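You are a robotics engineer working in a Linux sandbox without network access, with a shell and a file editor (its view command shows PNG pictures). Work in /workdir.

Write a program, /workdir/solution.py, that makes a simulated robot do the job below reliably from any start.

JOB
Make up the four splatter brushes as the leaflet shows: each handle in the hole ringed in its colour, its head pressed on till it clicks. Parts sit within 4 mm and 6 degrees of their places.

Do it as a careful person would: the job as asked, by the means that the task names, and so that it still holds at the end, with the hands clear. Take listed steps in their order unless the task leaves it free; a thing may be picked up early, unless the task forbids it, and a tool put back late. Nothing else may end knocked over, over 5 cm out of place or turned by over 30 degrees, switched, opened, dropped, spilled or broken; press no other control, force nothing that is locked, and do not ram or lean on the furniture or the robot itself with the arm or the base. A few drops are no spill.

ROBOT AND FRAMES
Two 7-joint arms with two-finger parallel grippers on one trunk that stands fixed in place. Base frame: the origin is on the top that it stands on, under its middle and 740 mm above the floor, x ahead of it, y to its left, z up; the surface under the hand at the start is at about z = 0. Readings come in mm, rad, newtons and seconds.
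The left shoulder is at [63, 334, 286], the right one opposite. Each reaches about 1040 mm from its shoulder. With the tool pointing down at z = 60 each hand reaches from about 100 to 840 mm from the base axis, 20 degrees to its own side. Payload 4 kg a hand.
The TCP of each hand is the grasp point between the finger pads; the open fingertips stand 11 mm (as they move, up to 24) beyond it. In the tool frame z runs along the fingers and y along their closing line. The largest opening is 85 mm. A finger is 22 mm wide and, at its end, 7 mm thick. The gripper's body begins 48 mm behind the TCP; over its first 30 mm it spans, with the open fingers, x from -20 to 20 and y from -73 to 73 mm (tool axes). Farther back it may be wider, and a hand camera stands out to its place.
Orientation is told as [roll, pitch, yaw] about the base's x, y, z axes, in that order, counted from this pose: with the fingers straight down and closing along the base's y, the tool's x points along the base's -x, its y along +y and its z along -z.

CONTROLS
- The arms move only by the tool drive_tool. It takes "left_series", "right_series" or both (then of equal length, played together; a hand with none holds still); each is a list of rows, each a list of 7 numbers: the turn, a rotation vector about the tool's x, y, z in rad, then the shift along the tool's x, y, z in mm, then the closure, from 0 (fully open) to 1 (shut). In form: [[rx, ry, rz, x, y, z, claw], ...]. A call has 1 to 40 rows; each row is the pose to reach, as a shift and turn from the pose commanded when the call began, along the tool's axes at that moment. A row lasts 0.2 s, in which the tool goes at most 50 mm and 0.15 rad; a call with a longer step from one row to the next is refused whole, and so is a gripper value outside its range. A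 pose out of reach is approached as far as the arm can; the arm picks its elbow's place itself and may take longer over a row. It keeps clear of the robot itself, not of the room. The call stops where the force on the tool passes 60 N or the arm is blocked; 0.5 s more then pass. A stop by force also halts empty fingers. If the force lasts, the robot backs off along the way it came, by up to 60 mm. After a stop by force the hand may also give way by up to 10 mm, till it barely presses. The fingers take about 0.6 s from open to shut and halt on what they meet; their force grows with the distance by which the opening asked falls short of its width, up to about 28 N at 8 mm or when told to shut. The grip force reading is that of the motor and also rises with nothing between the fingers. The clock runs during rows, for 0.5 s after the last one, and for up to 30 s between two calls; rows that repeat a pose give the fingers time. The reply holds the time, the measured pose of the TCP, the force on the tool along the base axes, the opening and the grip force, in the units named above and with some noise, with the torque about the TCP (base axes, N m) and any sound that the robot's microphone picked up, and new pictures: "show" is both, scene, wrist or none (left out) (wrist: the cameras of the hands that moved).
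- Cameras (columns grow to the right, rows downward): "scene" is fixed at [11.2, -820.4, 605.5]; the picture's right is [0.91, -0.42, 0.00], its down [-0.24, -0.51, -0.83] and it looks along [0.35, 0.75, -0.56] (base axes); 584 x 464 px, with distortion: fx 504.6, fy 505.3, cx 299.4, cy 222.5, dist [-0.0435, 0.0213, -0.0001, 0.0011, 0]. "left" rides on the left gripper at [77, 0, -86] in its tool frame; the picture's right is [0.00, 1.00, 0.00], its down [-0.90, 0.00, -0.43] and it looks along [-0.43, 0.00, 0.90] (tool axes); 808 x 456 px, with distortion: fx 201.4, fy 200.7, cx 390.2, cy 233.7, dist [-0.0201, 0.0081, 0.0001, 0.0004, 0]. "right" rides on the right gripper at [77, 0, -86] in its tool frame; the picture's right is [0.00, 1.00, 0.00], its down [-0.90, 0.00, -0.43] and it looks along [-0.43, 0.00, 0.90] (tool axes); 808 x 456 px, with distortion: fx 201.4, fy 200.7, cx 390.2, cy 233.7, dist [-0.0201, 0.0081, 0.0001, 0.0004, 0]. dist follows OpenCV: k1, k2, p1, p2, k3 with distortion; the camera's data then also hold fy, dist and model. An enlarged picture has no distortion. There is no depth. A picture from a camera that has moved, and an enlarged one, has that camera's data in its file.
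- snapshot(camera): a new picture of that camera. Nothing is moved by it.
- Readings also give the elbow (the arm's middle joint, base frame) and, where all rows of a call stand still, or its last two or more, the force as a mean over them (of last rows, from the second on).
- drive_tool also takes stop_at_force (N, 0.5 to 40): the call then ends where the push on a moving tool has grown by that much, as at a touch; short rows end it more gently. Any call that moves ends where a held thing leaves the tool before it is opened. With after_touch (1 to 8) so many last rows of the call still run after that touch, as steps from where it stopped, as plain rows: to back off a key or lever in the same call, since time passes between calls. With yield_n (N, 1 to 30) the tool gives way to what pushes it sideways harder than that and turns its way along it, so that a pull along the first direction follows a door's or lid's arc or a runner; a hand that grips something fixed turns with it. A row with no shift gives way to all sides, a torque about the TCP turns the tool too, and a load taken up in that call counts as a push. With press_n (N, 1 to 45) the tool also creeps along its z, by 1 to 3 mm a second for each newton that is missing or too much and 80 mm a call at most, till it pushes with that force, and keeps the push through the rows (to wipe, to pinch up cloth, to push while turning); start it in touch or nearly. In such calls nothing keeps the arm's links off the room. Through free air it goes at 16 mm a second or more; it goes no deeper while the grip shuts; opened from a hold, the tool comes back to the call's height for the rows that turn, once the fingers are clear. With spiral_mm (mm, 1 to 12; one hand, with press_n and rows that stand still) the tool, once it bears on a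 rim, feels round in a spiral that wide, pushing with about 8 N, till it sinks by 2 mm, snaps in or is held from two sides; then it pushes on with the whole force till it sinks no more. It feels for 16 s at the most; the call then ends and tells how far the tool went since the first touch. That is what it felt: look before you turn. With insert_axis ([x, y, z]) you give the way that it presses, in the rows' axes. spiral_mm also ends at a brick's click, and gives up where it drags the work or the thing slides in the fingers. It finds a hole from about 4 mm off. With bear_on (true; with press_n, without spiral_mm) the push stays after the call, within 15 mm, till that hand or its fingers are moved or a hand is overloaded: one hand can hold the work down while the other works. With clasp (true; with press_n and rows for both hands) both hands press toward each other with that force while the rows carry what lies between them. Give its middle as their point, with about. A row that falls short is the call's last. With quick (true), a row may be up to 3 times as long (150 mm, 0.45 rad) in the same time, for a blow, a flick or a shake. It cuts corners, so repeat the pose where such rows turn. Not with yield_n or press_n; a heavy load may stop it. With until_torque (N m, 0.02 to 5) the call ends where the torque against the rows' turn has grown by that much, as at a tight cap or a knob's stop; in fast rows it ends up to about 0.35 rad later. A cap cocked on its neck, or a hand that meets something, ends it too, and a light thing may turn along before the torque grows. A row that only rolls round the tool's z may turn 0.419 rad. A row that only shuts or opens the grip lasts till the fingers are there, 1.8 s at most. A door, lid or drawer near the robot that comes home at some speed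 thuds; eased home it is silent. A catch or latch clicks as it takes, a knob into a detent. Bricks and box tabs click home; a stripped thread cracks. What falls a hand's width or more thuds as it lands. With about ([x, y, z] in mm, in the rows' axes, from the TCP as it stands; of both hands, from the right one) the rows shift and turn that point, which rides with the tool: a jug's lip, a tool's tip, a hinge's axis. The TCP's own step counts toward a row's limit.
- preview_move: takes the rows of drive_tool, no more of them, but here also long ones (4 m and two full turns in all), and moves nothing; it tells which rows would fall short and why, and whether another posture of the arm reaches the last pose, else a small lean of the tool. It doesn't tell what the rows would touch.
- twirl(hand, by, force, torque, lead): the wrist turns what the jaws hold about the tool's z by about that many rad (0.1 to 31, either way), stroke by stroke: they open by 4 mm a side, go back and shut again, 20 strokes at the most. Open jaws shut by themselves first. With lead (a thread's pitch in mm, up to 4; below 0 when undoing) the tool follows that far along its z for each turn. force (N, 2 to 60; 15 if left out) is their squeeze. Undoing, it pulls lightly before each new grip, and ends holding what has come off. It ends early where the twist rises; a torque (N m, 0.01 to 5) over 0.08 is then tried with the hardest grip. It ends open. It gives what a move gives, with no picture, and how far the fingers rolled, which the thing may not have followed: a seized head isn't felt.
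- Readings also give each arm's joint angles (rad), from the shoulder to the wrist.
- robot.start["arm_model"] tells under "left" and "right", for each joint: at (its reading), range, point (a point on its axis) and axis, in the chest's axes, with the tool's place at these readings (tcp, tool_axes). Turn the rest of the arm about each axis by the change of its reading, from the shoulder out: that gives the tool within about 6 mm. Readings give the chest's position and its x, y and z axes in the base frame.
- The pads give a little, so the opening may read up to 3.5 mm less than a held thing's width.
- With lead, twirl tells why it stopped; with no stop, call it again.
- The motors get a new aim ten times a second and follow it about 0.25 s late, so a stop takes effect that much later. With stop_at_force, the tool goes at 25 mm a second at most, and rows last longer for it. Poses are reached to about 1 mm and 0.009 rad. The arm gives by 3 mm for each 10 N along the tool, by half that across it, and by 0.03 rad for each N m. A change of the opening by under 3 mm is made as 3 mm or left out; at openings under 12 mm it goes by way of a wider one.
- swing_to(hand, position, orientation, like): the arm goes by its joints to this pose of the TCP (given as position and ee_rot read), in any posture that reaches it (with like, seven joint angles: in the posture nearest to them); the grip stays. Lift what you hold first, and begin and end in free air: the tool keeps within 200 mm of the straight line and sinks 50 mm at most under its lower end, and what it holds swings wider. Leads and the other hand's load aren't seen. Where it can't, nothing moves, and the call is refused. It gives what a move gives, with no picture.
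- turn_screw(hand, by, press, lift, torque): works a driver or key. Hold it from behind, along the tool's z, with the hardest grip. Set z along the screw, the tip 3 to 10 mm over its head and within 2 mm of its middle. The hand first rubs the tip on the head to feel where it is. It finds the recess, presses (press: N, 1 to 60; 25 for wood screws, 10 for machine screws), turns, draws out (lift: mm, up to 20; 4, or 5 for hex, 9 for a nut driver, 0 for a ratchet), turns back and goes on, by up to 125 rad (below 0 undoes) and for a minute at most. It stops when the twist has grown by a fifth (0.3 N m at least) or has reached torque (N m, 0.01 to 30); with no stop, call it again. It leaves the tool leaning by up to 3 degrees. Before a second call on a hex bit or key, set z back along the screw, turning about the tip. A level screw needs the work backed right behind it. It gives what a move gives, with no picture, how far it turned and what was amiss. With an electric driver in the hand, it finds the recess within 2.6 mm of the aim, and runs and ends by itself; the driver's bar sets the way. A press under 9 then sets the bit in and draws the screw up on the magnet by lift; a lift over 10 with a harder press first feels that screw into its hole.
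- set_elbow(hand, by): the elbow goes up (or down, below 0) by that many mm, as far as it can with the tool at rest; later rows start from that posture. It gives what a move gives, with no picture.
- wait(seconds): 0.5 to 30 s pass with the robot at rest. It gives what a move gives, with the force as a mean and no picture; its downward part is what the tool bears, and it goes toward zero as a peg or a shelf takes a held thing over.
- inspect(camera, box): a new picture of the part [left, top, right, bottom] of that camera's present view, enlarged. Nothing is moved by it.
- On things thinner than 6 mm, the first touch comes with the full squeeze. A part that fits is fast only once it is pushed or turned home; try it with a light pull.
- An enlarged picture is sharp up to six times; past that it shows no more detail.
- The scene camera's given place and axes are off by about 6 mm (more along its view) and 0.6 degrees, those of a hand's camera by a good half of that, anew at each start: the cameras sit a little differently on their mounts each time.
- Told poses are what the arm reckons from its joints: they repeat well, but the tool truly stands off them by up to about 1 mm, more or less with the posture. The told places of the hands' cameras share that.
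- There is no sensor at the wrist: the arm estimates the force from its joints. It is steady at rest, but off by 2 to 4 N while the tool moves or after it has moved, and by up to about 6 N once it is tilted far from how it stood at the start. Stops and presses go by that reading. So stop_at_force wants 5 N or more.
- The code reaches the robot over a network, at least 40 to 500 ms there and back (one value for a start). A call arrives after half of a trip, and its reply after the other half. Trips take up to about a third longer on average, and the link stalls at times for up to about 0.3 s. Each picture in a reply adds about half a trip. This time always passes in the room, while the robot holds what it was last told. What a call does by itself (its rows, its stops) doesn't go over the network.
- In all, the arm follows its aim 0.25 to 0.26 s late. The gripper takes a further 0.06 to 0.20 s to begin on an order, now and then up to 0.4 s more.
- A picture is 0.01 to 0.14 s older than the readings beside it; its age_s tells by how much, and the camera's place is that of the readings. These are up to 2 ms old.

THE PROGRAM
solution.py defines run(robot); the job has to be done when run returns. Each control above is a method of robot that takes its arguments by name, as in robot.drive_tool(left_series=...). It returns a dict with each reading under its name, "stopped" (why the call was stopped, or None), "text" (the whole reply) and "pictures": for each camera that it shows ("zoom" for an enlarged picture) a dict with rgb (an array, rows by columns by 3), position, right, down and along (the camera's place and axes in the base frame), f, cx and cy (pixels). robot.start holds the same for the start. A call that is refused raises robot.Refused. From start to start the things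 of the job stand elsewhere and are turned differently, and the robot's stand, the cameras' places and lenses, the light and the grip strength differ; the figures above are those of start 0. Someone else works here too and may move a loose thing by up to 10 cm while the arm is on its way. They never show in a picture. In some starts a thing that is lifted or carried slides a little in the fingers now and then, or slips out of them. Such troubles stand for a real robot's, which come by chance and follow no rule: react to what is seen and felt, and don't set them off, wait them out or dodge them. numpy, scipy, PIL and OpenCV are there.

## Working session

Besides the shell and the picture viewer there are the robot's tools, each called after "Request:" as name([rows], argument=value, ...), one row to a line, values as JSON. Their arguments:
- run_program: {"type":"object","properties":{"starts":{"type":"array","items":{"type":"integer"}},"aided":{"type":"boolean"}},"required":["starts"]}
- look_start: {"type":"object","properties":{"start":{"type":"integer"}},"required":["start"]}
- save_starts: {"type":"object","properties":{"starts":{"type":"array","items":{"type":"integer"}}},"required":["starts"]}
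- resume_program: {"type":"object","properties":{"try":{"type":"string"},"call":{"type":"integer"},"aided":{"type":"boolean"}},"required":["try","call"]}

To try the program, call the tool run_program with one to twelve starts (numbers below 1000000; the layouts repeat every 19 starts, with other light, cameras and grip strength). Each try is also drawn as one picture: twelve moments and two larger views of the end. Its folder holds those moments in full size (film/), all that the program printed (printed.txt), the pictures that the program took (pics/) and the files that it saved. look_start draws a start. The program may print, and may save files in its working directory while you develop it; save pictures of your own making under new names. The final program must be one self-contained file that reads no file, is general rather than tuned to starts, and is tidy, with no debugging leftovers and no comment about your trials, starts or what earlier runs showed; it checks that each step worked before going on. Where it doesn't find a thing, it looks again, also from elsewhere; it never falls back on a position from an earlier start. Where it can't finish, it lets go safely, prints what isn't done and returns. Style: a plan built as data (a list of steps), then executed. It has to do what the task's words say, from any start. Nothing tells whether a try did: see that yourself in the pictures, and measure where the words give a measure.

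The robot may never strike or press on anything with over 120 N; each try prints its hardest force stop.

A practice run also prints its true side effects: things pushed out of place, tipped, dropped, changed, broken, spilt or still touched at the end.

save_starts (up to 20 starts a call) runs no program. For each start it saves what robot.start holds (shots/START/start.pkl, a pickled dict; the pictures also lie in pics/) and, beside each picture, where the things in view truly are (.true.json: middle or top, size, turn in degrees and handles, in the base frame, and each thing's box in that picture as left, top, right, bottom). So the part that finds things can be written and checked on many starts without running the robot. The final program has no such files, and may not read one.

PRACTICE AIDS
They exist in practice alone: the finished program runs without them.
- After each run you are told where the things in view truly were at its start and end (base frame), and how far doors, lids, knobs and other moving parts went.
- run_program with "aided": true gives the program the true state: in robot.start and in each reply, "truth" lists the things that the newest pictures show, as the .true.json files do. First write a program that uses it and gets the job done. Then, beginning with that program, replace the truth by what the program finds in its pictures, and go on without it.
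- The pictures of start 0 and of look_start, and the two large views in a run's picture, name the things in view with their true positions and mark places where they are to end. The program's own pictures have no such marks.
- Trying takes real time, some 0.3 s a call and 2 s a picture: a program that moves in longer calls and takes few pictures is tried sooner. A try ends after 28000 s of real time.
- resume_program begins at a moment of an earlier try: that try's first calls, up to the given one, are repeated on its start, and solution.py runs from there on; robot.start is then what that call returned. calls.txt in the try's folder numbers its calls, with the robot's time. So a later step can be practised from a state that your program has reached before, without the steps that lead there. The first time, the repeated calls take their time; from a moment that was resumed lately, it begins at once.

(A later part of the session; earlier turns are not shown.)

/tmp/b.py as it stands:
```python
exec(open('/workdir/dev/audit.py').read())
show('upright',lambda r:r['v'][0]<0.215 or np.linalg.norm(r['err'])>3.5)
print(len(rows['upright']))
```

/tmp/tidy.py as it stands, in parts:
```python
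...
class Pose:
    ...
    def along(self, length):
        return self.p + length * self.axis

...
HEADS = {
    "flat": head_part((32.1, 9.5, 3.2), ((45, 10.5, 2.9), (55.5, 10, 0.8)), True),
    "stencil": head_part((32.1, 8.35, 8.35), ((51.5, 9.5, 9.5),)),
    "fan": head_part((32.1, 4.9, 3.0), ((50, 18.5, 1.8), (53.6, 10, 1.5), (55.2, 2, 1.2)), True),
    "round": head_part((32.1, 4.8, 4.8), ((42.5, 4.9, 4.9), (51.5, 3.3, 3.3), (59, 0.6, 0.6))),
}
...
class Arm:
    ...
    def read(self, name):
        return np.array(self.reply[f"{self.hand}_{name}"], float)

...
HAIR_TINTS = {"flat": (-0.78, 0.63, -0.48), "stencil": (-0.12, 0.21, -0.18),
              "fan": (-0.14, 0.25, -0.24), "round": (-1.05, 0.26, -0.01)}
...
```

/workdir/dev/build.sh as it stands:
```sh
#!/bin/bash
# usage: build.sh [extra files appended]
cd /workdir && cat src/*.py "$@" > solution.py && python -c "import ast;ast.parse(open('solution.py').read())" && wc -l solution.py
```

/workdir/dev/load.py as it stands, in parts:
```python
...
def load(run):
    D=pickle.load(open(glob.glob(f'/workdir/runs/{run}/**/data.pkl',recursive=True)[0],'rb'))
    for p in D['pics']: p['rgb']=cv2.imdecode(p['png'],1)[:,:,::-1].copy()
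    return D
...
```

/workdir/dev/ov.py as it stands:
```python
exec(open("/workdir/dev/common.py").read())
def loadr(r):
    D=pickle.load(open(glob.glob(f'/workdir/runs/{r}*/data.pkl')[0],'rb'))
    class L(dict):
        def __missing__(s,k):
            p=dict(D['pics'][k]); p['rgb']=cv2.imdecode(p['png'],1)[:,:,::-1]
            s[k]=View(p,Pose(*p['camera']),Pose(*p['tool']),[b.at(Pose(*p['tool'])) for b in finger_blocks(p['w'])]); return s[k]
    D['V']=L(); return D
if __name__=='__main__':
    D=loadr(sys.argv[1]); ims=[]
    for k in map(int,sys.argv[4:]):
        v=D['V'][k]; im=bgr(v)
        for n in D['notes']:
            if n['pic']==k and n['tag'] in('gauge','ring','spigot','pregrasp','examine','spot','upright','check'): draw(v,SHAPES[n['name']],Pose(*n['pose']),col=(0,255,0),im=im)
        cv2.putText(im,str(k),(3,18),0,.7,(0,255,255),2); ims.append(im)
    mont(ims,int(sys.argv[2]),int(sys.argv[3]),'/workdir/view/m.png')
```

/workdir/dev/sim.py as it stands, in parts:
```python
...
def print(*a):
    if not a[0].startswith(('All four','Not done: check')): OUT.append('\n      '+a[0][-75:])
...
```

Request:
run_program(starts=[328,329,330], aided=true)

```text
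start 328: the program ran to its end; ended at 1769 s after 693 calls; force stops 0; side effects: none; picture: runs/059_start328/film.png
truly, at the start (base frame, mm): brush stand middle [227.0, 22.0, 26.0], turned 26.0 degrees; red brush handle middle [386.0, 246.0, 25.0], turned 162.0 degrees; blue brush handle middle [287.0, 277.0, 25.0], turned 162.0 degrees; black brush handle middle [436.0, 230.0, 25.0], turned 162.0 degrees; yellow brush handle middle [337.0, 261.0, 25.0], turned 162.0 degrees; flat brush head middle [297.0, -403.0, 14.0], turned -32.0 degrees; stencil brush head middle [319.0, -272.0, 17.0], turned 119.0 degrees; fan brush head middle [425.0, -330.0, 13.0], turned 41.0 degrees; round brush head middle [248.0, -293.0, 12.0], turned -122.0 degrees; brush leaflet middle [575.0, -103.0, 133.0], turned -88.0 degrees; handle board middle [361.0, 253.0, 13.0], turned -108.0 degrees; brush head board middle [337.0, -344.0, 9.0], turned -93.0 degrees
truly, at the end (base frame, mm): brush stand middle [227.0, 22.0, 26.0], turned 26.0 degrees; red brush handle middle [146.0, -17.0, 74.0], turned 176.0 degrees; blue brush handle middle [201.0, 9.0, 74.0], turned 148.0 degrees; black brush handle middle [254.0, 35.0, 74.0], turned -162.0 degrees; yellow brush handle middle [308.0, 61.0, 74.0], turned -139.0 degrees; flat brush head middle [146.0, -17.0, 143.0], turned 27.0 degrees; stencil brush head middle [200.0, 9.0, 141.0], turned 138.0 degrees; fan brush head middle [254.0, 35.0, 143.0], turned -153.0 degrees; round brush head middle [308.0, 61.0, 145.0], turned -121.0 degrees
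[192] Trouble TOUCH 17 16.8 model 23.9 [(23.5, 3.1), (23.5, 4.9), (23.5, 9.0)]
[202] Trouble TOUCH 28 28.0 model 23.9 [(23.2, 0.9), (23.1, 4.5), (23.1, 6.8)]
[212] Trouble TOUCH 40 40.0 model 22.7 [(22.0, 0.7), (21.9, 4.6), (21.9, 6.9)]
[222] Trouble TOUCH 52 52.4 model 20.3 [(20.1, 1.6), (20.0, 4.1), (19.9, 8.1)]
[232] Trouble TOUCH 59 59.6 model 18.6 [(18.6, 2.2), (18.5, 5.1), (18.4, 7.2)]
[242] Trouble TOUCH 70 70.8 model 15.5 [(15.7, 3.6), (15.6, 5.9), (15.4, 8.0)]
[252] Trouble TOUCH 85 85.6 model 11.0 [(10.2, 2.4), (10.2, 4.6), (10.1, 6.7)]
[292] Trouble FAULT no end grip flat
[300] REFUSED swing_to it found no way there; nothing moved {'hand': array('right', dtype='<U5'), 'position': array([ 398.78, -133.34,  119.11]), 'orientation': array([-0.  , -0.79,  1.84]), 'like': array([ 0.1 ,  0.66,  0.2 ,  2.03, -1.01,  1.11, -0.45])} from [-0.75  0.96  0.77  2.37 -1.06  1.49 -2.77] [293.2, -406.7, 91.6]
[371] Trouble while trying to press the stencil head onto the blue handle: FAULT stencil laid at the leaflet
[485] Trouble FAULT no end grip fan
[613] Trouble FAULT no end grip round
[692] All four brushes are made up.
[692] END 692 calls 168 pics 1768.9 s; cpu 153

start 329: the program ran to its end; ended at 2054 s after 744 calls; force stops 0; side effects: none; picture: runs/059_start329/film.png
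truly, at the start (base frame, mm): brush stand middle [323.0, -8.0, 26.0], turned 78.0 degrees; red brush handle middle [434.0, 277.0, 25.0], turned 174.0 degrees; blue brush handle middle [330.0, 288.0, 25.0], turned 174.0 degrees; black brush handle middle [485.0, 271.0, 25.0], turned 174.0 degrees; yellow brush handle middle [382.0, 282.0, 25.0], turned 174.0 degrees; flat brush head middle [323.0, -302.0, 15.0], turned 154.0 degrees; stencil brush head middle [398.0, -242.0, 17.0], turned 161.0 degrees; fan brush head middle [385.0, -296.0, 15.0], turned 99.0 degrees; round brush head middle [419.0, -366.0, 7.0], turned 92.0 degrees; brush leaflet middle [615.0, -90.0, 133.0], turned -80.0 degrees; brush head board middle [385.0, -255.0, 9.0], turned -90.0 degrees; handle board middle [407.0, 279.0, 13.0], turned -97.0 degrees
truly, at the end (base frame, mm): brush stand middle [323.0, -8.0, 26.0], turned 78.0 degrees; red brush handle middle [304.0, -96.0, 74.0], turned -19.0 degrees; blue brush handle middle [317.0, -38.0, 74.0], turned -134.0 degrees; black brush handle middle [328.0, 21.0, 74.0], turned -155.0 degrees; yellow brush handle middle [341.0, 80.0, 74.0], turned -155.0 degrees; flat brush head middle [304.0, -96.0, 143.0], turned 78.0 degrees; stencil brush head middle [317.0, -37.0, 141.0], turned -125.0 degrees; fan brush head middle [328.0, 20.0, 143.0], turned -102.0 degrees; round brush head middle [341.0, 80.0, 145.0], turned 32.0 degrees; pink silk middle [113.0, 759.0, 17.0], its own corners [[138.0, 821.0, 0.0], [152.0, 691.0, 0.0], [43.0, 659.0, 0.0], [46.0, 872.0, 2.0]], 43% lying open
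[190] Trouble TOUCH 17 17.1 model 23.9 [(24.2, 3.1), (24.2, 5.1), (24.1, 9.2)]
[200] Trouble TOUCH 28 28.3 model 23.9 [(24.0, 1.4), (23.9, 5.5), (23.9, 7.6)]
[209] Trouble TOUCH 40 40.2 model 22.6 [(23.3, 1.6), (22.6, 4.3), (22.5, 7.7)]
[219] Trouble TOUCH 52 52.8 model 20.2 [(20.5, 4.0), (20.4, 6.0), (20.3, 8.0)]
[228] Trouble TOUCH 59 59.5 model 18.6 [(19.4, 1.5), (19.2, 4.3), (19.1, 6.2)]
[238] Trouble TOUCH 70 73.5 model 14.7 [(16.1, 3.9), (16.0, 6.0), (14.9, 6.9)]
[247] Trouble TOUCH 85 85.8 model 11.0 [(11.2, 0.8), (10.9, 2.7), (10.8, 7.6)]
[302] Trouble while trying to press the flat head onto the red handle: FAULT flat laid at the leaflet
[431] Trouble while trying to press the stencil head onto the blue handle: FAULT stencil laid at the leaflet
[544] Trouble FAULT no end grip fan
[614]    STOPPED 614 drive_tool stopped in row 3 (right hand): the held thing left the tool; the commanded pose is now the measured one
[614] Trouble while trying to press the round head onto the yellow handle: the right hand was stopped: stopped in row 3 (right hand): the held thing left the tool; the commanded pose is now the measured one
[744] All four brushes are made up.
[744] END 744 calls 175 pics 2053.9 s; cpu 169

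start 330: the program ran to its end; ended at 2170 s after 890 calls; force stops 0; side effects: none; picture: runs/059_start330/film.png
truly, at the start (base frame, mm): brush stand middle [342.0, 4.0, 26.0], turned -178.0 degrees; red brush handle middle [401.0, 252.0, 25.0], turned 175.0 degrees; blue brush handle middle [298.0, 261.0, 25.0], turned 175.0 degrees; black brush handle middle [453.0, 247.0, 25.0], turned 175.0 degrees; yellow brush handle middle [350.0, 257.0, 25.0], turned 175.0 degrees; flat brush head middle [354.0, -213.0, 9.0], turned -57.0 degrees; stencil brush head middle [466.0, -304.0, 17.0], turned -120.0 degrees; fan brush head middle [322.0, -322.0, 14.0], turned -60.0 degrees; round brush head middle [334.0, -417.0, 7.0], turned -105.0 degrees; brush head board middle [387.0, -291.0, 9.0], turned -71.0 degrees; handle board middle [375.0, 254.0, 13.0], turned -95.0 degrees; brush leaflet middle [627.0, -79.0, 133.0], turned -88.0 degrees
truly, at the end (base frame, mm): brush stand middle [342.0, 4.0, 26.0], turned -178.0 degrees; red brush handle middle [432.0, 8.0, 74.0], turned -94.0 degrees; blue brush handle middle [372.0, 6.0, 74.0], turned -9.0 degrees; black brush handle middle [312.0, 3.0, 74.0], turned 18.0 degrees; yellow brush handle middle [252.0, 0.0, 74.0], turned 41.0 degrees; flat brush head middle [432.0, 8.0, 143.0], turned -177.0 degrees; stencil brush head middle [372.0, 6.0, 141.0], turned -65.0 degrees; fan brush head middle [312.0, 3.0, 143.0], turned -178.0 degrees; round brush head middle [252.0, 1.0, 145.0], turned 45.0 degrees; pink silk middle [113.0, 709.0, 17.0], its own corners [[138.0, 771.0, 0.0], [152.0, 641.0, 0.0], [43.0, 609.0, 0.0], [46.0, 822.0, 2.0]], 43% lying open
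[196] Trouble TOUCH 17 16.9 model 23.9 [(24.9, 1.9), (24.8, 4.7), (24.8, 9.0)]
[206] Trouble TOUCH 28 28.1 model 23.9 [(24.1, 3.5), (24.1, 5.5), (24.1, 9.8)]
[216] Trouble TOUCH 40 40.8 model 22.5 [(23.0, 3.6), (22.9, 5.8), (22.8, 10.4)]
[225] Trouble TOUCH 52 52.8 model 20.2 [(21.3, 1.6), (21.1, 3.6), (20.9, 8.0)]
[234] Trouble TOUCH 59 60.1 model 18.4 [(20.0, 2.2), (19.5, 4.7), (19.2, 9.1)]
[243] Trouble TOUCH 70 69.2 model 16.0 [(17.0, 1.1), (16.7, 4.2), (17.1, 10.7)]
[244]    STOPPED 244 drive_tool stopped in row 3 (right hand): the held thing left the tool; the commanded pose is now the measured one
[252] Trouble TOUCH 85 85.5 model 11.0 [(11.5, 0.2), (11.4, 4.2), (11.4, 6.5)]
[290] Trouble FAULT no end grip flat
[330] Trouble while trying to press the flat head onto the red handle: FAULT flat laid at the leaflet
[386] REFUSED swing_to it found no way there; nothing moved {'hand': array('right', dtype='<U5'), 'position': array([ 578.36, -424.54,  141.93]), 'orientation': array([-1.05, -0.03,  2.22]), 'like': array([-0.95,  0.8 , -0.35,  2.01, -1.46,  0.78,  1.1 ])} from [-0.89  0.66 -0.41  2.32 -2.15  0.39 -0.31] [500.6, -423.4, 88.0]
[459] Trouble while trying to press the stencil head onto the blue handle: FAULT stencil laid at the leaflet
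[572] Trouble FAULT no end grip fan
[610] Trouble while trying to press the fan head onto the black handle: FAULT fan laid at the leaflet
[765] Trouble while trying to press the round head onto the yellow handle: FAULT round laid at the leaflet
[889] All four brushes are made up.
[889] END 889 calls 208 pics 2170.0 s; cpu 198
```

```bash
cd /workdir && for s in 328 329 330; do echo == $s; grep -A12 "laid at the leaflet" runs/059_start$s/log.txt | grep -E "Trouble|spot|pregrasp|shut|down" | cut -c1-170; done; cat dev/audit.py | head -60; ls /tmp/a.py /tmp/b.py
```

```text
== 328
Trouble while trying to press the stencil head onto the blue handle: FAULT stencil laid at the leaflet
[389 p90 970s] spot stencil [0.33 0.24 0.13] at [ 475.1 -255.8    9.5] tilt 88.8 yaw 2.0 err [-0.9  0.2  0.5] true tilt 89 yaw 180.0
[396 p93 994s] spot stencil [0.39 0.3  0.15] at [ 475.  -255.6    9.2] tilt 89.3 yaw 2.0 err [-1.   0.4  0.2] true tilt 89 yaw 180.0
[399 p94 1004s] pregrasp stencil [ 0.55 -1.   13.9  89.27  0.04  0.03 -0.16] at [ 475.2 -255.4    9.3] tilt 89.3 yaw 2.3 err [-0.8  0.6  0.3] true tilt 89 yaw 180.0
[401 p94 1009s] shut stencil [52.   2.2 -0.7  0.3] at [ 475.2 -255.4    9.3] tilt 89.3 yaw 2.3 err [-0.8 -0.4 -0.7] true tilt 90 yaw -178.0
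[408 p95 1027s] down stencil [-0.22  2.5  -0.7  -0.2 ] at [ 502.5 -422.     9.1] tilt 90.0 yaw -84.2 err [ 0.5 -0.  -0.9] true tilt 90 yaw 96.0
[420 p98 1054s] spot stencil [0.42 0.31 0.2 ] at [ 502.2 -422.4    9.5] tilt 89.0 yaw -84.8 err [ 0.2 -0.4  0.5] true tilt 89 yaw 93.0
[424 p99 1070s] pregrasp stencil [ 0.39 -1.    0.   60.   -0.15 -0.15  0.96] at [ 501.2 -422.3    9.3] tilt 89.0 yaw -84.9 err [-0.8 -0.3  0.3] true tilt 89 yaw 93.0
[426 p99 1075s] shut stencil [17.2  3.  -3.4 -0.3] at [ 501.2 -422.3    9.3] tilt 89.0 yaw -84.9 err [-0.8 -1.3  0.3] true tilt 89 yaw 94.0
[433 p100 1101s] down stencil [0.13 1.5  1.   0.6 ] at [ 519.9 -404.4   25.9] tilt 0.1 yaw -179.8 err [-0.1 -1.4 -0.1] true tilt 0 yaw -67.0
== 329
Trouble while trying to press the flat head onto the red handle: FAULT flat laid at the leaflet
[321 p76 859s] spot flat [ 0.4   0.03  0.1  -0.01] at [ 536.4 -250.5    7.7] tilt 95.5 yaw -169.0 err [ 0.4 -0.5  0.7] true tilt 95 yaw -169.0
[329 p79 887s] spot flat [0.39 0.03 0.12 0.  ] at [ 536.2 -250.6    7.3] tilt 95.6 yaw -168.7 err [ 0.2 -0.6  0.3] true tilt 95 yaw -169.0
[332 p80 900s] pregrasp flat [ 0.51 -1.   15.1  95.59 -0.02  0.13 -0.03] at [ 536.4 -250.6    7.4] tilt 95.6 yaw -169.1 err [ 0.4 -0.6  0.4] true tilt 95 yaw -169.0
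[334 p80 906s] shut flat [56.3  0.4 -0.7  0.6] at [ 536.4 -250.6    7.4] tilt 95.6 yaw -169.1 err [ 0.4 -0.6 -0.6] true tilt 94 yaw -169.0
[341 p81 933s] down flat [-0.04 -0.4  -1.1   1.4 ] at [ 538.2 -404.3    9.3] tilt 89.9 yaw -81.1 err [ 0.2 -0.3  0.3] true tilt 89 yaw -81.0
[352 p84 961s] spot flat [0.27 0.21 0.26 0.17] at [ 536.9 -405.5    7. ] tilt 98.5 yaw -80.4 err [-0.1 -0.5 -0. ] true tilt 99 yaw -79.0
[356 p85 981s] pregrasp flat [ 0.36 -1.    1.4  65.   -0.44  0.07 -0.29] at [ 537.2 -405.5    7.2] tilt 98.5 yaw -79.6 err [ 0.2 -0.5  0.2] true tilt 99 yaw -79.0
[359 p85 988s] shut flat [17.1  0.7 -2.4  0.1] at [ 537.2 -405.5    7.2] tilt 98.5 yaw -79.6 err [1.2 1.5 0.2] true tilt 96 yaw -80.0
Trouble while trying to press the stencil head onto the blue handle: FAULT stencil laid at the leaflet
[450 p106 1233s] spot stencil [0.43 0.33 0.22] at [ 525.4 -197.3    9.3] tilt 88.7 yaw 9.6 err [ 0.4 -0.3  0.3] true tilt 89 yaw -173.0
[458 p109 1260s] spot stencil [0.37 0.27 0.2 ] at [ 525.6 -197.6    8.5] tilt 88.8 yaw 9.8 err [ 0.6 -0.6 -0.5] true tilt 89 yaw -173.0
[461 p110 1271s] pregrasp stencil [ 0.55 -1.   13.3  88.84 -0.37  0.15 -0.72] at [ 525.1 -197.     8.6] tilt 88.8 yaw 9.7 err [ 0.1  0.  -0.4] true tilt 89 yaw -173.0
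[463 p110 1276s] shut stencil [52.1 -2.4 -1.4  1.2] at [ 525.1 -197.     8.6] tilt 88.8 yaw 9.7 err [ 0.1  0.  -0.4] true tilt 89 yaw -173.0
[469 p111 1294s] down stencil [-0.41 -1.7  -3.4   3.1 ] at [430.8 -98.5   8.9] tilt 89.8 yaw -40.4 err [ 0.8  0.5 -0.1] true tilt 90 yaw 139.0
[480 p114 1322s] spot stencil [0.38 0.28 0.16] at [431.  -98.5   8.8] tilt 88.4 yaw -40.5 err [ 0.   0.5 -0.2] true tilt 89 yaw 137.0
[485 p115 1346s] pregrasp stencil [ 0.31 -1.    0.   60.   -0.67  0.28 -0.75] at [430.9 -97.4   9.1] tilt 88.4 yaw -40.8 err [-0.1  1.6  0.1] true tilt 89 yaw 137.0
[487 p115 1352s] shut stencil [16.8 -1.3 -4.   0.7] at [430.9 -97.4   9.1] tilt 88.4 yaw -40.8 err [0.9 0.6 0.1] true tilt 90 yaw 138.0
[495 p116 1376s] down stencil [-1.31 -0.1  -3.2   3.6 ] at [430.  -97.8  24.4] tilt 0.3 yaw 179.5 err [-0.   0.2 -1.6] true tilt 0 yaw -68.0
== 330
Trouble while trying to press the flat head onto the red handle: FAULT flat laid at the leaflet
[348 p81 831s] spot flat [ 0.39 -0.07 -0.   -0.18] at [ 527.2 -233.7    7.2] tilt 99.4 yaw 3.9 err [0.2 1.3 0.2] true tilt 99 yaw 4.0
[355 p84 853s] spot flat [ 0.38 -0.1  -0.01 -0.19] at [ 527.  -233.9    7.2] tilt 97.3 yaw 4.4 err [0.  1.1 0.2] true tilt 99 yaw 4.0
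[359 p85 870s] pregrasp flat [  0.34  -1.    11.55 110.     0.28   0.16   0.45] at [ 527.4 -234.4    7.3] tilt 97.3 yaw 4.6 err [0.4 0.6 0.3] true tilt 99 yaw 4.0
[361 p85 874s] shut flat [18.5  1.5 -0.6 -2.3] at [ 527.4 -234.4    7.3] tilt 97.3 yaw 4.6 err [0.4 0.6 0.3] true tilt 98 yaw 4.0
[368 p86 891s] down flat [ 0.19  2.2  -0.6   0.4 ] at [ 502.3 -422.3    9.4] tilt 90.2 yaw -83.8 err [ 1.3  0.7 -0.6] true tilt 89 yaw -84.0
[379 p89 919s] spot flat [ 0.34 -0.1  -0.06 -0.41] at [ 500.4 -420.5    6.7] tilt 99.6 yaw -84.0 err [ 1.4  0.5 -0.3] true tilt 99 yaw -84.0
[383 p90 936s] pregrasp flat [ 0.29 -1.    5.28 60.    0.13  0.07 -0.44] at [ 500.8 -420.5    6.9] tilt 99.6 yaw -83.9 err [ 1.8  0.5 -0.1] true tilt 99 yaw -84.0
[385 p90 940s] shut flat [17.2  0.5 -0.6 -1.2] at [ 500.8 -420.5    6.9] tilt 99.6 yaw -83.9 err [ 1.8 -0.5 -0.1] true tilt 99 yaw -84.0
Trouble while trying to press the stencil head onto the blue handle: FAULT stencil laid at the leaflet
[478 p111 1159s] spot stencil [0.34 0.26 0.14] at [ 528.7 -231.6    9.7] tilt 88.6 yaw 1.9 err [0.7 1.4 0.7] true tilt 89 yaw 179.0
[486 p114 1183s] spot stencil [0.37 0.27 0.2 ] at [ 528.8 -231.6    9.1] tilt 89.0 yaw 1.9 err [0.8 1.4 0.1] true tilt 89 yaw 179.0
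[489 p115 1193s] pregrasp stencil [ 0.53 -1.   13.3  88.96 -0.65  0.07 -0.54] at [ 528.2 -231.1    9.2] tilt 89.0 yaw 2.1 err [0.2 1.9 0.2] true tilt 89 yaw 179.0
[491 p115 1197s] shut stencil [51.5  2.1  0.  -0.3] at [ 528.2 -231.1    9.2] tilt 89.0 yaw 2.1 err [0.2 0.9 0.2] true tilt 89 yaw -179.0
[497 p116 1212s] down stencil [ 0.16  2.1  -1.2   1.6 ] at [ 502.5 -421.8    9.5] tilt 89.9 yaw -84.3 err [ 1.5  0.2 -0.5] true tilt 90 yaw 97.0
[508 p119 1236s] spot stencil [0.32 0.25 0.14] at [ 503.1 -421.3    9.1] tilt 88.6 yaw -84.0 err [1.1 0.7 0.1] true tilt 89 yaw 93.0
[512 p120 1252s] pregrasp stencil [ 0.32 -1.    0.   60.    0.2   0.27 -0.79] at [ 503.9 -421.3    9.3] tilt 88.6 yaw -84.3 err [1.9 0.7 0.3] true tilt 89 yaw 93.0
[514 p120 1256s] shut stencil [16.9  2.1 -1.3  0.7] at [ 503.9 -421.3    9.3] tilt 88.6 yaw -84.3 err [1.9 0.7 0.3] true tilt 89 yaw 94.0
[522 p121 1277s] down stencil [-0.42  3.    1.3  -3.6 ] at [ 501.4 -421.2   25.3] tilt 0.3 yaw 0.1 err [ 0.4  0.8 -0.7] true tilt 0 yaw 112.0
Trouble while trying to press the fan head onto the black handle: FAULT fan laid at the leaflet
[628 p145 1526s] spot fan [0.43 0.29] at [ 527.  -228.2    7.2] tilt 95.9 yaw -175.0 err [1.  0.8 0.2] true tilt 96 yaw -175.0
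[635 p148 1545s] spot fan [0.37 0.22] at [ 526.8 -228.3    8.7] tilt 96.5 yaw -175.0 err [0.8 0.7 1.7] true tilt 96 yaw -175.0
[639 p149 1556s] pregrasp fan [  0.49  -1.    11.5  110.     0.03  -0.02  -0.34] at [ 526.7 -228.6    8.7] tilt 96.5 yaw -174.8 err [0.7 0.4 1.7] true tilt 96 yaw -175.0
[641 p149 1561s] shut fan [17.7  0.5 -1.3 -0.4] at [ 526.7 -228.6    8.7] tilt 96.5 yaw -174.8 err [-0.3 -0.6  0.7] true tilt 94 yaw -175.0
[648 p150 1580s] down fan [ 0.69  1.5  -1.7  -0.5 ] at [ 449.1 -440.8   10. ] tilt 90.0 yaw -122.4 err [0.1 0.2 1. ] true tilt 90 yaw -123.0
[659 p153 1604s] spot fan [0.32 0.21] at [ 449.9 -439.7    7.5] tilt 96.2 yaw -123.2 err [0.9 0.3 0.5] true tilt 96 yaw -124.0
[669 p154 1637s] pregrasp fan [ 0.29  1.    3.17 60.    0.59  0.05  0.32] at [ 449.4 -439.9    7.6] tilt 96.2 yaw -123.4 err [0.4 0.1 0.6] true tilt 96 yaw -124.0
[671 p154 1641s] shut fan [17.2  0.  -1.5  3. ] at [ 449.4 -439.9    7.6] tilt 96.2 yaw -123.4 err [ 0.4 -0.9 -0.4] true tilt 94 yaw -121.0
[678 p155 1660s] down fan [-0.41 -0.7   0.6   0.6 ] at [ 447.6 -440.6   27.3] tilt 0.4 yaw 0.1 err [-1.4 -0.6 -0.7] true tilt 3 yaw 9.0
Trouble while trying to press the round head onto the yellow handle: FAULT round laid at the leaflet
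[783 p179 1916s] spot round [0.36] at [ 532.9 -237.     6.9] tilt 97.6 yaw -1.0 err [ 0.9  1.  -0.1] true tilt 98 yaw 153.0
[789 p182 1933s] spot round [0.41] at [ 533.1 -237.1    6.5] tilt 98.1 yaw -1.0 err [ 1.1  0.9 -0.5] true tilt 98 yaw 153.0
[792 p183 1940s] pregrasp round [ 0.51 -1.   17.1  98.11  0.3   0.13 -0.3 ] at [ 533.4 -236.8    6.7] tilt 98.1 yaw -1.1 err [ 1.4  1.2 -0.3] true tilt 98 yaw 153.0
[794 p183 1944s] shut round [59.5  1.5 -0.8 -0.8] at [ 533.4 -236.8    6.7] tilt 98.1 yaw -1.1 err [-0.6  1.2 -1.3] true tilt 96 yaw 156.0
[801 p184 1959s] down round [-0.59  1.3  -1.    0.8 ] at [ 503.  -421.7    8.7] tilt 90.2 yaw -84.0 err [ 2.   1.3 -1.3] true tilt 89 yaw 97.0
[812 p187 1983s] spot round [0.42] at [ 500.8 -426.2    6.9] tilt 99.1 yaw -89.4 err [ 0.8  0.8 -0.1] true tilt 99 yaw 82.0
[816 p188 1994s] pregrasp round [ 0.37 -1.    5.3  65.    0.45  0.11  0.03] at [ 500.8 -426.6    7. ] tilt 99.1 yaw -89.6 err [0.8 0.4 0. ] true tilt 99 yaw 82.0
[818 p188 1998s] shut round [16.9  1.  -0.4 -0.1] at [ 500.8 -426.6    7. ] tilt 99.1 yaw -89.6 err [0.8 0.4 0. ] true tilt 96 yaw 86.0
[825 p189 2022s] down round [-0.04 -0.8  -1.8   0.6 ] at [ 502.7 -422.4   29.4] tilt 0.2 yaw 179.5 err [ 1.7  0.6 -0.6] true tilt 0 yaw 41.0
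import sys,re,glob,numpy as np,collections
np.set_printoptions(precision=2,suppress=True,linewidth=200)
rows=collections.defaultdict(list)
files=[f for a in sys.argv[1:] for f in sorted(glob.glob(f'/workdir/runs/{a}*/log.txt'))]
for f in files:
    for l in open(f):
        m=re.match(r'\[(\d+) p(\d+) (\d+)s\] (\w+) (\w+) (\[[^\]]*\]|\S+) at \[([^\]]*)\] tilt ([\d.]+) yaw (\S+) err \[([^\]]*)\] true tilt (\d+) yaw (\S+)',l)
        if m: rows[m[4]].append(dict(run=f.split('/')[-2],n=int(m[1]),pic=int(m[2]),name=m[5],v=np.array(m[6].strip('[]').split(),float),at=np.array(m[7].split(),float),tilt=float(m[8]),yaw=float(m[9]),err=np.array(m[10].split(),float),tt=int(m[11]),tyaw=float(m[12]),line=l.strip()))
def show(tag,cond):
    for r in rows[tag]:
        if cond(r): print(r['run'],r['line'][:175])
def pct(x): return np.percentile(x,[0,2,10,50,90,98,100],axis=0).T
HEADS=('flat','stencil','fan','round')
/tmp/a.py
/tmp/b.py
```

```bash
cd /workdir && rm -rf old/src_v4 && cp -r src old/src_v4 && bash dev/build.sh dev/trace.py; du -sh runs; df -h . | tail -1
```

```text
1929 solution.py
12G	runs
/dev/vda        252G   14G   68G  17% /
```

```bash
cd /workdir && export OMP_NUM_THREADS=1 && cat > /tmp/k.py <<'E'
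exec(open('/workdir/dev/ov.py').read().split("if __name__")[0])
import collections
M=collections.defaultdict(list)
for d in sorted(glob.glob('/workdir/runs/05[2-9]*/data.pkl')):
    r=d.split('/')[-2]; D=pickle.load(open(d,'rb')); last={}
    for n in D['notes']:
        if n['tag']=='kind': last[n['name']]=n
        if n['tag']=='spot':
            P=Pose(*n['pose']); T=D['pics'][n['pic']]['truth']
            true=[h for h in HEADS if h in T and np.linalg.norm(P.along(28)-T[h]['centre'])<7]
            if true and true[0] in last:
                sc={k:v['values'][0]-0.02*(np.array(v['values'][1:])**2).sum() for k,v in last.items()}
                for k in sc:
                    if k!=true[0]: M[true[0],k].append((sc[true[0]]-sc[k],r,n['pic'],np.array(last[true[0]]['values']),np.array(last[k]['values'])))
            last={}
for k,v in sorted(M.items()):
    v.sort(key=lambda x:x[0]); print(k,len(v),np.percentile([x[0] for x in v],[0,5,50]))
    for x in v[:2]:
        if x[0]<0.07: print('     ',x[1:])
E
python /tmp/k.py; python dev/ov.py 059_start329 3 500 82 83 84
```

```text
('fan', 'flat') 43 [0.26 0.28 0.32]
('fan', 'round') 129 [0.05 0.1  0.14]
      ('057_start317', 121, array([ 0.26, -1.38, -0.31, -0.07]), array([ 0.24,  0.45, -0.39, -1.71]))
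      ('052_start303', 58, array([ 0.36, -0.69, -0.18,  0.27]), array([ 0.35,  1.17, -0.26, -1.37]))
('fan', 'stencil') 59 [0.05 0.06 0.09]
      ('052_start306', 145, array([ 0.29,  0.42, -0.09,  0.25]), array([ 0.24,  0.37,  0.25, -0.19]))
      ('052_start300', 55, array([ 0.31,  0.31, -0.09,  0.11]), array([ 0.25,  0.27,  0.24, -0.33]))
('flat', 'fan') 99 [-0.73  0.09  0.34]
      ('055_start311', 95, array([ 0.14,  1.35, -5.11,  3.43]), array([ 0.3 , -1.73,  2.68, -1.11]))
      ('059_start329', 84, array([ 0.4 ,  0.81, -1.19,  2.03]), array([ 0.34, -0.37,  1.97,  0.26]))
('flat', 'round') 99 [-0.63  0.15  0.47]
      ('055_start311', 95, array([ 0.14,  1.35, -5.11,  3.43]), array([ 0.12,  1.8 , -2.07,  0.05]))
('flat', 'stencil') 99 [-0.69  0.2   0.42]
      ('055_start311', 95, array([ 0.14,  1.35, -5.11,  3.43]), array([ 0.13, -0.21, -1.72,  1.27]))
      ('059_start329', 84, array([ 0.4 ,  0.81, -1.19,  2.03]), array([ 0.32, -0.44,  2.32, -0.16]))
('round', 'fan') 60 [0.08 0.1  0.21]
('round', 'flat') 43 [0.19 0.34 0.47]
('round', 'stencil') 59 [0.13 0.15 0.27]
('stencil', 'fan') 142 [0.02 0.05 0.09]
      ('052_start309', 55, array([0.28, 0.16, 0.01, 0.08]), array([ 0.27,  0.26, -0.33,  0.57]))
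      ('057_start317', 89, array([ 0.23, -0.04,  0.2 , -0.08]), array([ 0.2 ,  0.16, -0.13,  0.39]))
('stencil', 'flat') 53 [0.34 0.39 0.44]
('stencil', 'round') 142 [0.09 0.11 0.19]
```

View /workdir/view/m.png

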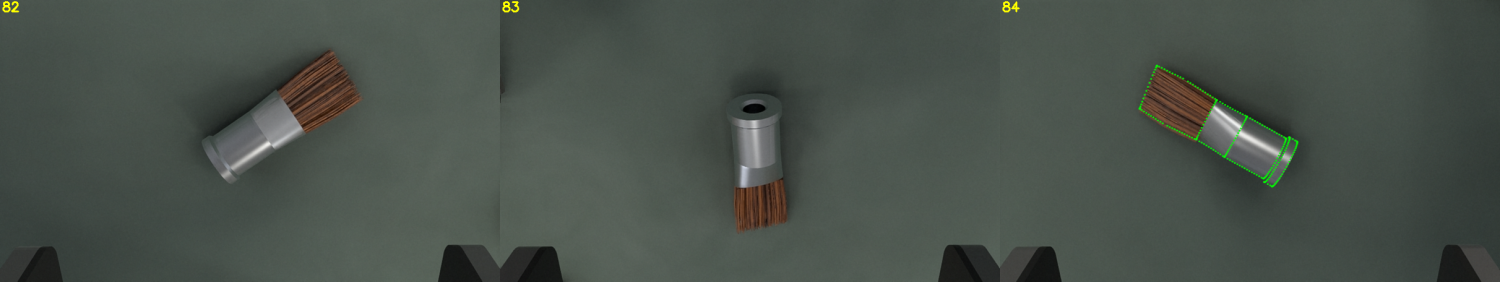

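```bash
cd /workdir && export OMP_NUM_THREADS=1 && cat > /tmp/k.py <<'E'
exec(open('/workdir/dev/ov.py').read().split("if __name__")[0])
import collections,os
if not os.path.exists('/tmp/kinds.pk'):
    C=[]
    for d in sorted(glob.glob('/workdir/runs/05[2-9]*/data.pkl')):
        r=d.split('/')[-2]; D=pickle.load(open(d,'rb')); last={}
        for n in D['notes']:
            if n['tag']=='kind': last[n['name']]=n
            if n['tag']=='spot':
                P=Pose(*n['pose']); T=D['pics'][n['pic']]['truth']
                true=[h for h in HEADS if h in T and np.linalg.norm(P.along(28)-T[h]['centre'])<7]
                if not r.startswith('055_start311'): C.append((true[0] if true and true[0] in last else None,r,n['pic'],{k:(v['values'][0],np.array(v['values'][1:])*[.5,.12,.14]+HAIR_TINTS[k],v['pose'][1][2,2]) for k,v in last.items()}))
                last={}
    pickle.dump(C,open('/tmp/kinds.pk','wb'))
C=pickle.load(open('/tmp/kinds.pk','rb'))
for h in HEADS:
    X=np.array([c[3][h][1] for c in C if c[0]==h and abs(c[3][h][2])<.9]); print(h,len(X),X.mean(0),X.std(0),X.min(0),X.max(0))
for base,k in (((.5,.12,.14),0),((.5,.1,.11),.12),((.45,.09,.1),.16),((.4,.08,.09),.2)):
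    M=collections.defaultdict(list); F=[]; T=[]
    for t,r,p,L in C:
        sc={h:f*(1.25 if z>.9 else 1)-0.02*(((x-HAIR_TINTS[h])/(np.array(base)+k*np.abs(HAIR_TINTS[h])))**2).sum() for h,(f,x,z) in L.items()}
        if t is None: F.append(max(sc.values())); continue
        T.append(sc[t])
        for h in sc:
            if h!=t: M[t,h].append(sc[t]-sc[h])
    print(base,k,'true',np.sort(T)[:5],'false',np.sort(F)[-6:]); print('   ',' '.join('%s>%s %.2f'%(a[:3],b[:3],min(v)) for (a,b),v in sorted(M.items())))
E
python /tmp/k.py
```

```text
flat 85 [-0.83  0.62 -0.47] [0.25 0.04 0.1 ] [-1.43  0.49 -0.69] [-0.23  0.7  -0.2 ]
stencil 107 [-0.12  0.22 -0.18] [0.15 0.01 0.03] [-0.71  0.19 -0.24] [ 0.24  0.24 -0.11]
fan 111 [-0.2   0.25 -0.24] [0.17 0.01 0.02] [-0.57  0.22 -0.29] [ 0.22  0.28 -0.19]
round 85 [-1.11  0.27 -0.02] [0.31 0.04 0.04] [-1.81  0.18 -0.19] [-0.44  0.42  0.03]
(0.5, 0.12, 0.14) 0 true [0.22 0.23 0.23 0.24 0.24] false [0.16 0.17 0.17 0.18 0.19 0.29]
    fan>fla 0.26 fan>rou 0.06 fan>ste 0.05 fla>fan 0.02 fla>rou 0.10 fla>ste 0.07 rou>fan 0.08 rou>fla 0.19 rou>ste 0.13 ste>fan 0.02 ste>fla 0.34 ste>rou 0.13
(0.5, 0.1, 0.11) 0.12 true [0.23 0.24 0.24 0.25 0.25] false [0.17 0.17 0.17 0.18 0.19 0.3 ]
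    fan>fla 0.15 fan>rou 0.07 fan>ste 0.05 fla>fan 0.05 fla>rou 0.15 fla>ste 0.10 rou>fan 0.10 rou>fla 0.11 rou>ste 0.15 ste>fan 0.02 ste>fla 0.21 ste>rou 0.11
(0.45, 0.09, 0.1) 0.16 true [0.23 0.23 0.24 0.25 0.26] false [0.16 0.17 0.17 0.18 0.18 0.29]
    fan>fla 0.14 fan>rou 0.08 fan>ste 0.05 fla>fan 0.06 fla>rou 0.16 fla>ste 0.11 rou>fan 0.10 rou>fla 0.09 rou>ste 0.15 ste>fan 0.02 ste>fla 0.19 ste>rou 0.12
(0.4, 0.08, 0.09) 0.2 true [0.22 0.23 0.23 0.24 0.26] false [0.16 0.17 0.17 0.18 0.18 0.28]
    fan>fla 0.12 fan>rou 0.10 fan>ste 0.05 fla>fan 0.06 fla>rou 0.19 fla>ste 0.12 rou>fan 0.10 rou>fla 0.07 rou>ste 0.15 ste>fan 0.02 ste>fla 0.16 ste>rou 0.13
```

```bash
cd /workdir && ls src dev old && grep -n "0.5, 0.12, 0.14" -n src/*.py && wc -l src/*.py
```

```text
dev:
audit.py
base.py
build.sh
cal.pkl
cal0.pk
cal1.pk
cal1.py
cal1t.py
cal2.py
cal2t.py
calT.pkl
collect.py
common.py
dbg.py
exp.py
faults.py
faults2.py
faults3.py
faults4.py
faults5.py
final.sh
fit0.pkl
fit1.pkl
gaug.py
gcases.pkl
gcases.py
heads0.pk
heads1.pk
kin.py
load.py
m1.py
mock.py
mont.py
moved.py
ov.py
ov2.py
q.py
res.py
sim.py
simall.sh
simr.py
sub.py
t1.py
t10.py
t11.py
t12.py
t13.py
t14.py
t15.py
t16.py
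t17.py
t18.py
t19.py
t2.py
t20.py
t21.py
t22.py
t23.py
t24.py
t25.py
t26.py
t27.py
t28.py
t29.py
t3.py
t30.py
t31.py
t32.py
t33.py
t34.py
t35.py
t36.py
t37.py
t38.py
t39.py
t4.py
t40.py
t41.py
t42.py
t43.py
t44.py
t45.py
t46.py
t47.py
t48.py
t49.py
t5.py
t50.py
t6.py
t7.py
t8.py
t9.py
takes.py
trace.py
worlds.pk
x1.py
x2.py
x3.py

old:
a_head.py
b_shapes.py
c_fit.py
final_v1.py
src_v1
src_v2
src_v3
src_v4

src:
a_head.py
b_shapes.py
c_fit.py
d_survey.py
e_arm.py
f_cell.py
g_holds.py
h_look.py
i_work.py
j_plan.py
src/h_look.py:135:    off = (tint_along(pose, views, *stretch) - arm.mat - HAIR_TINTS[name]) / [0.5, 0.12, 0.14]
  145 src/a_head.py
  131 src/b_shapes.py
  189 src/c_fit.py
  167 src/d_survey.py
  276 src/e_arm.py
  141 src/f_cell.py
  107 src/g_holds.py
  231 src/h_look.py
  344 src/i_work.py
  135 src/j_plan.py
 1866 total
```

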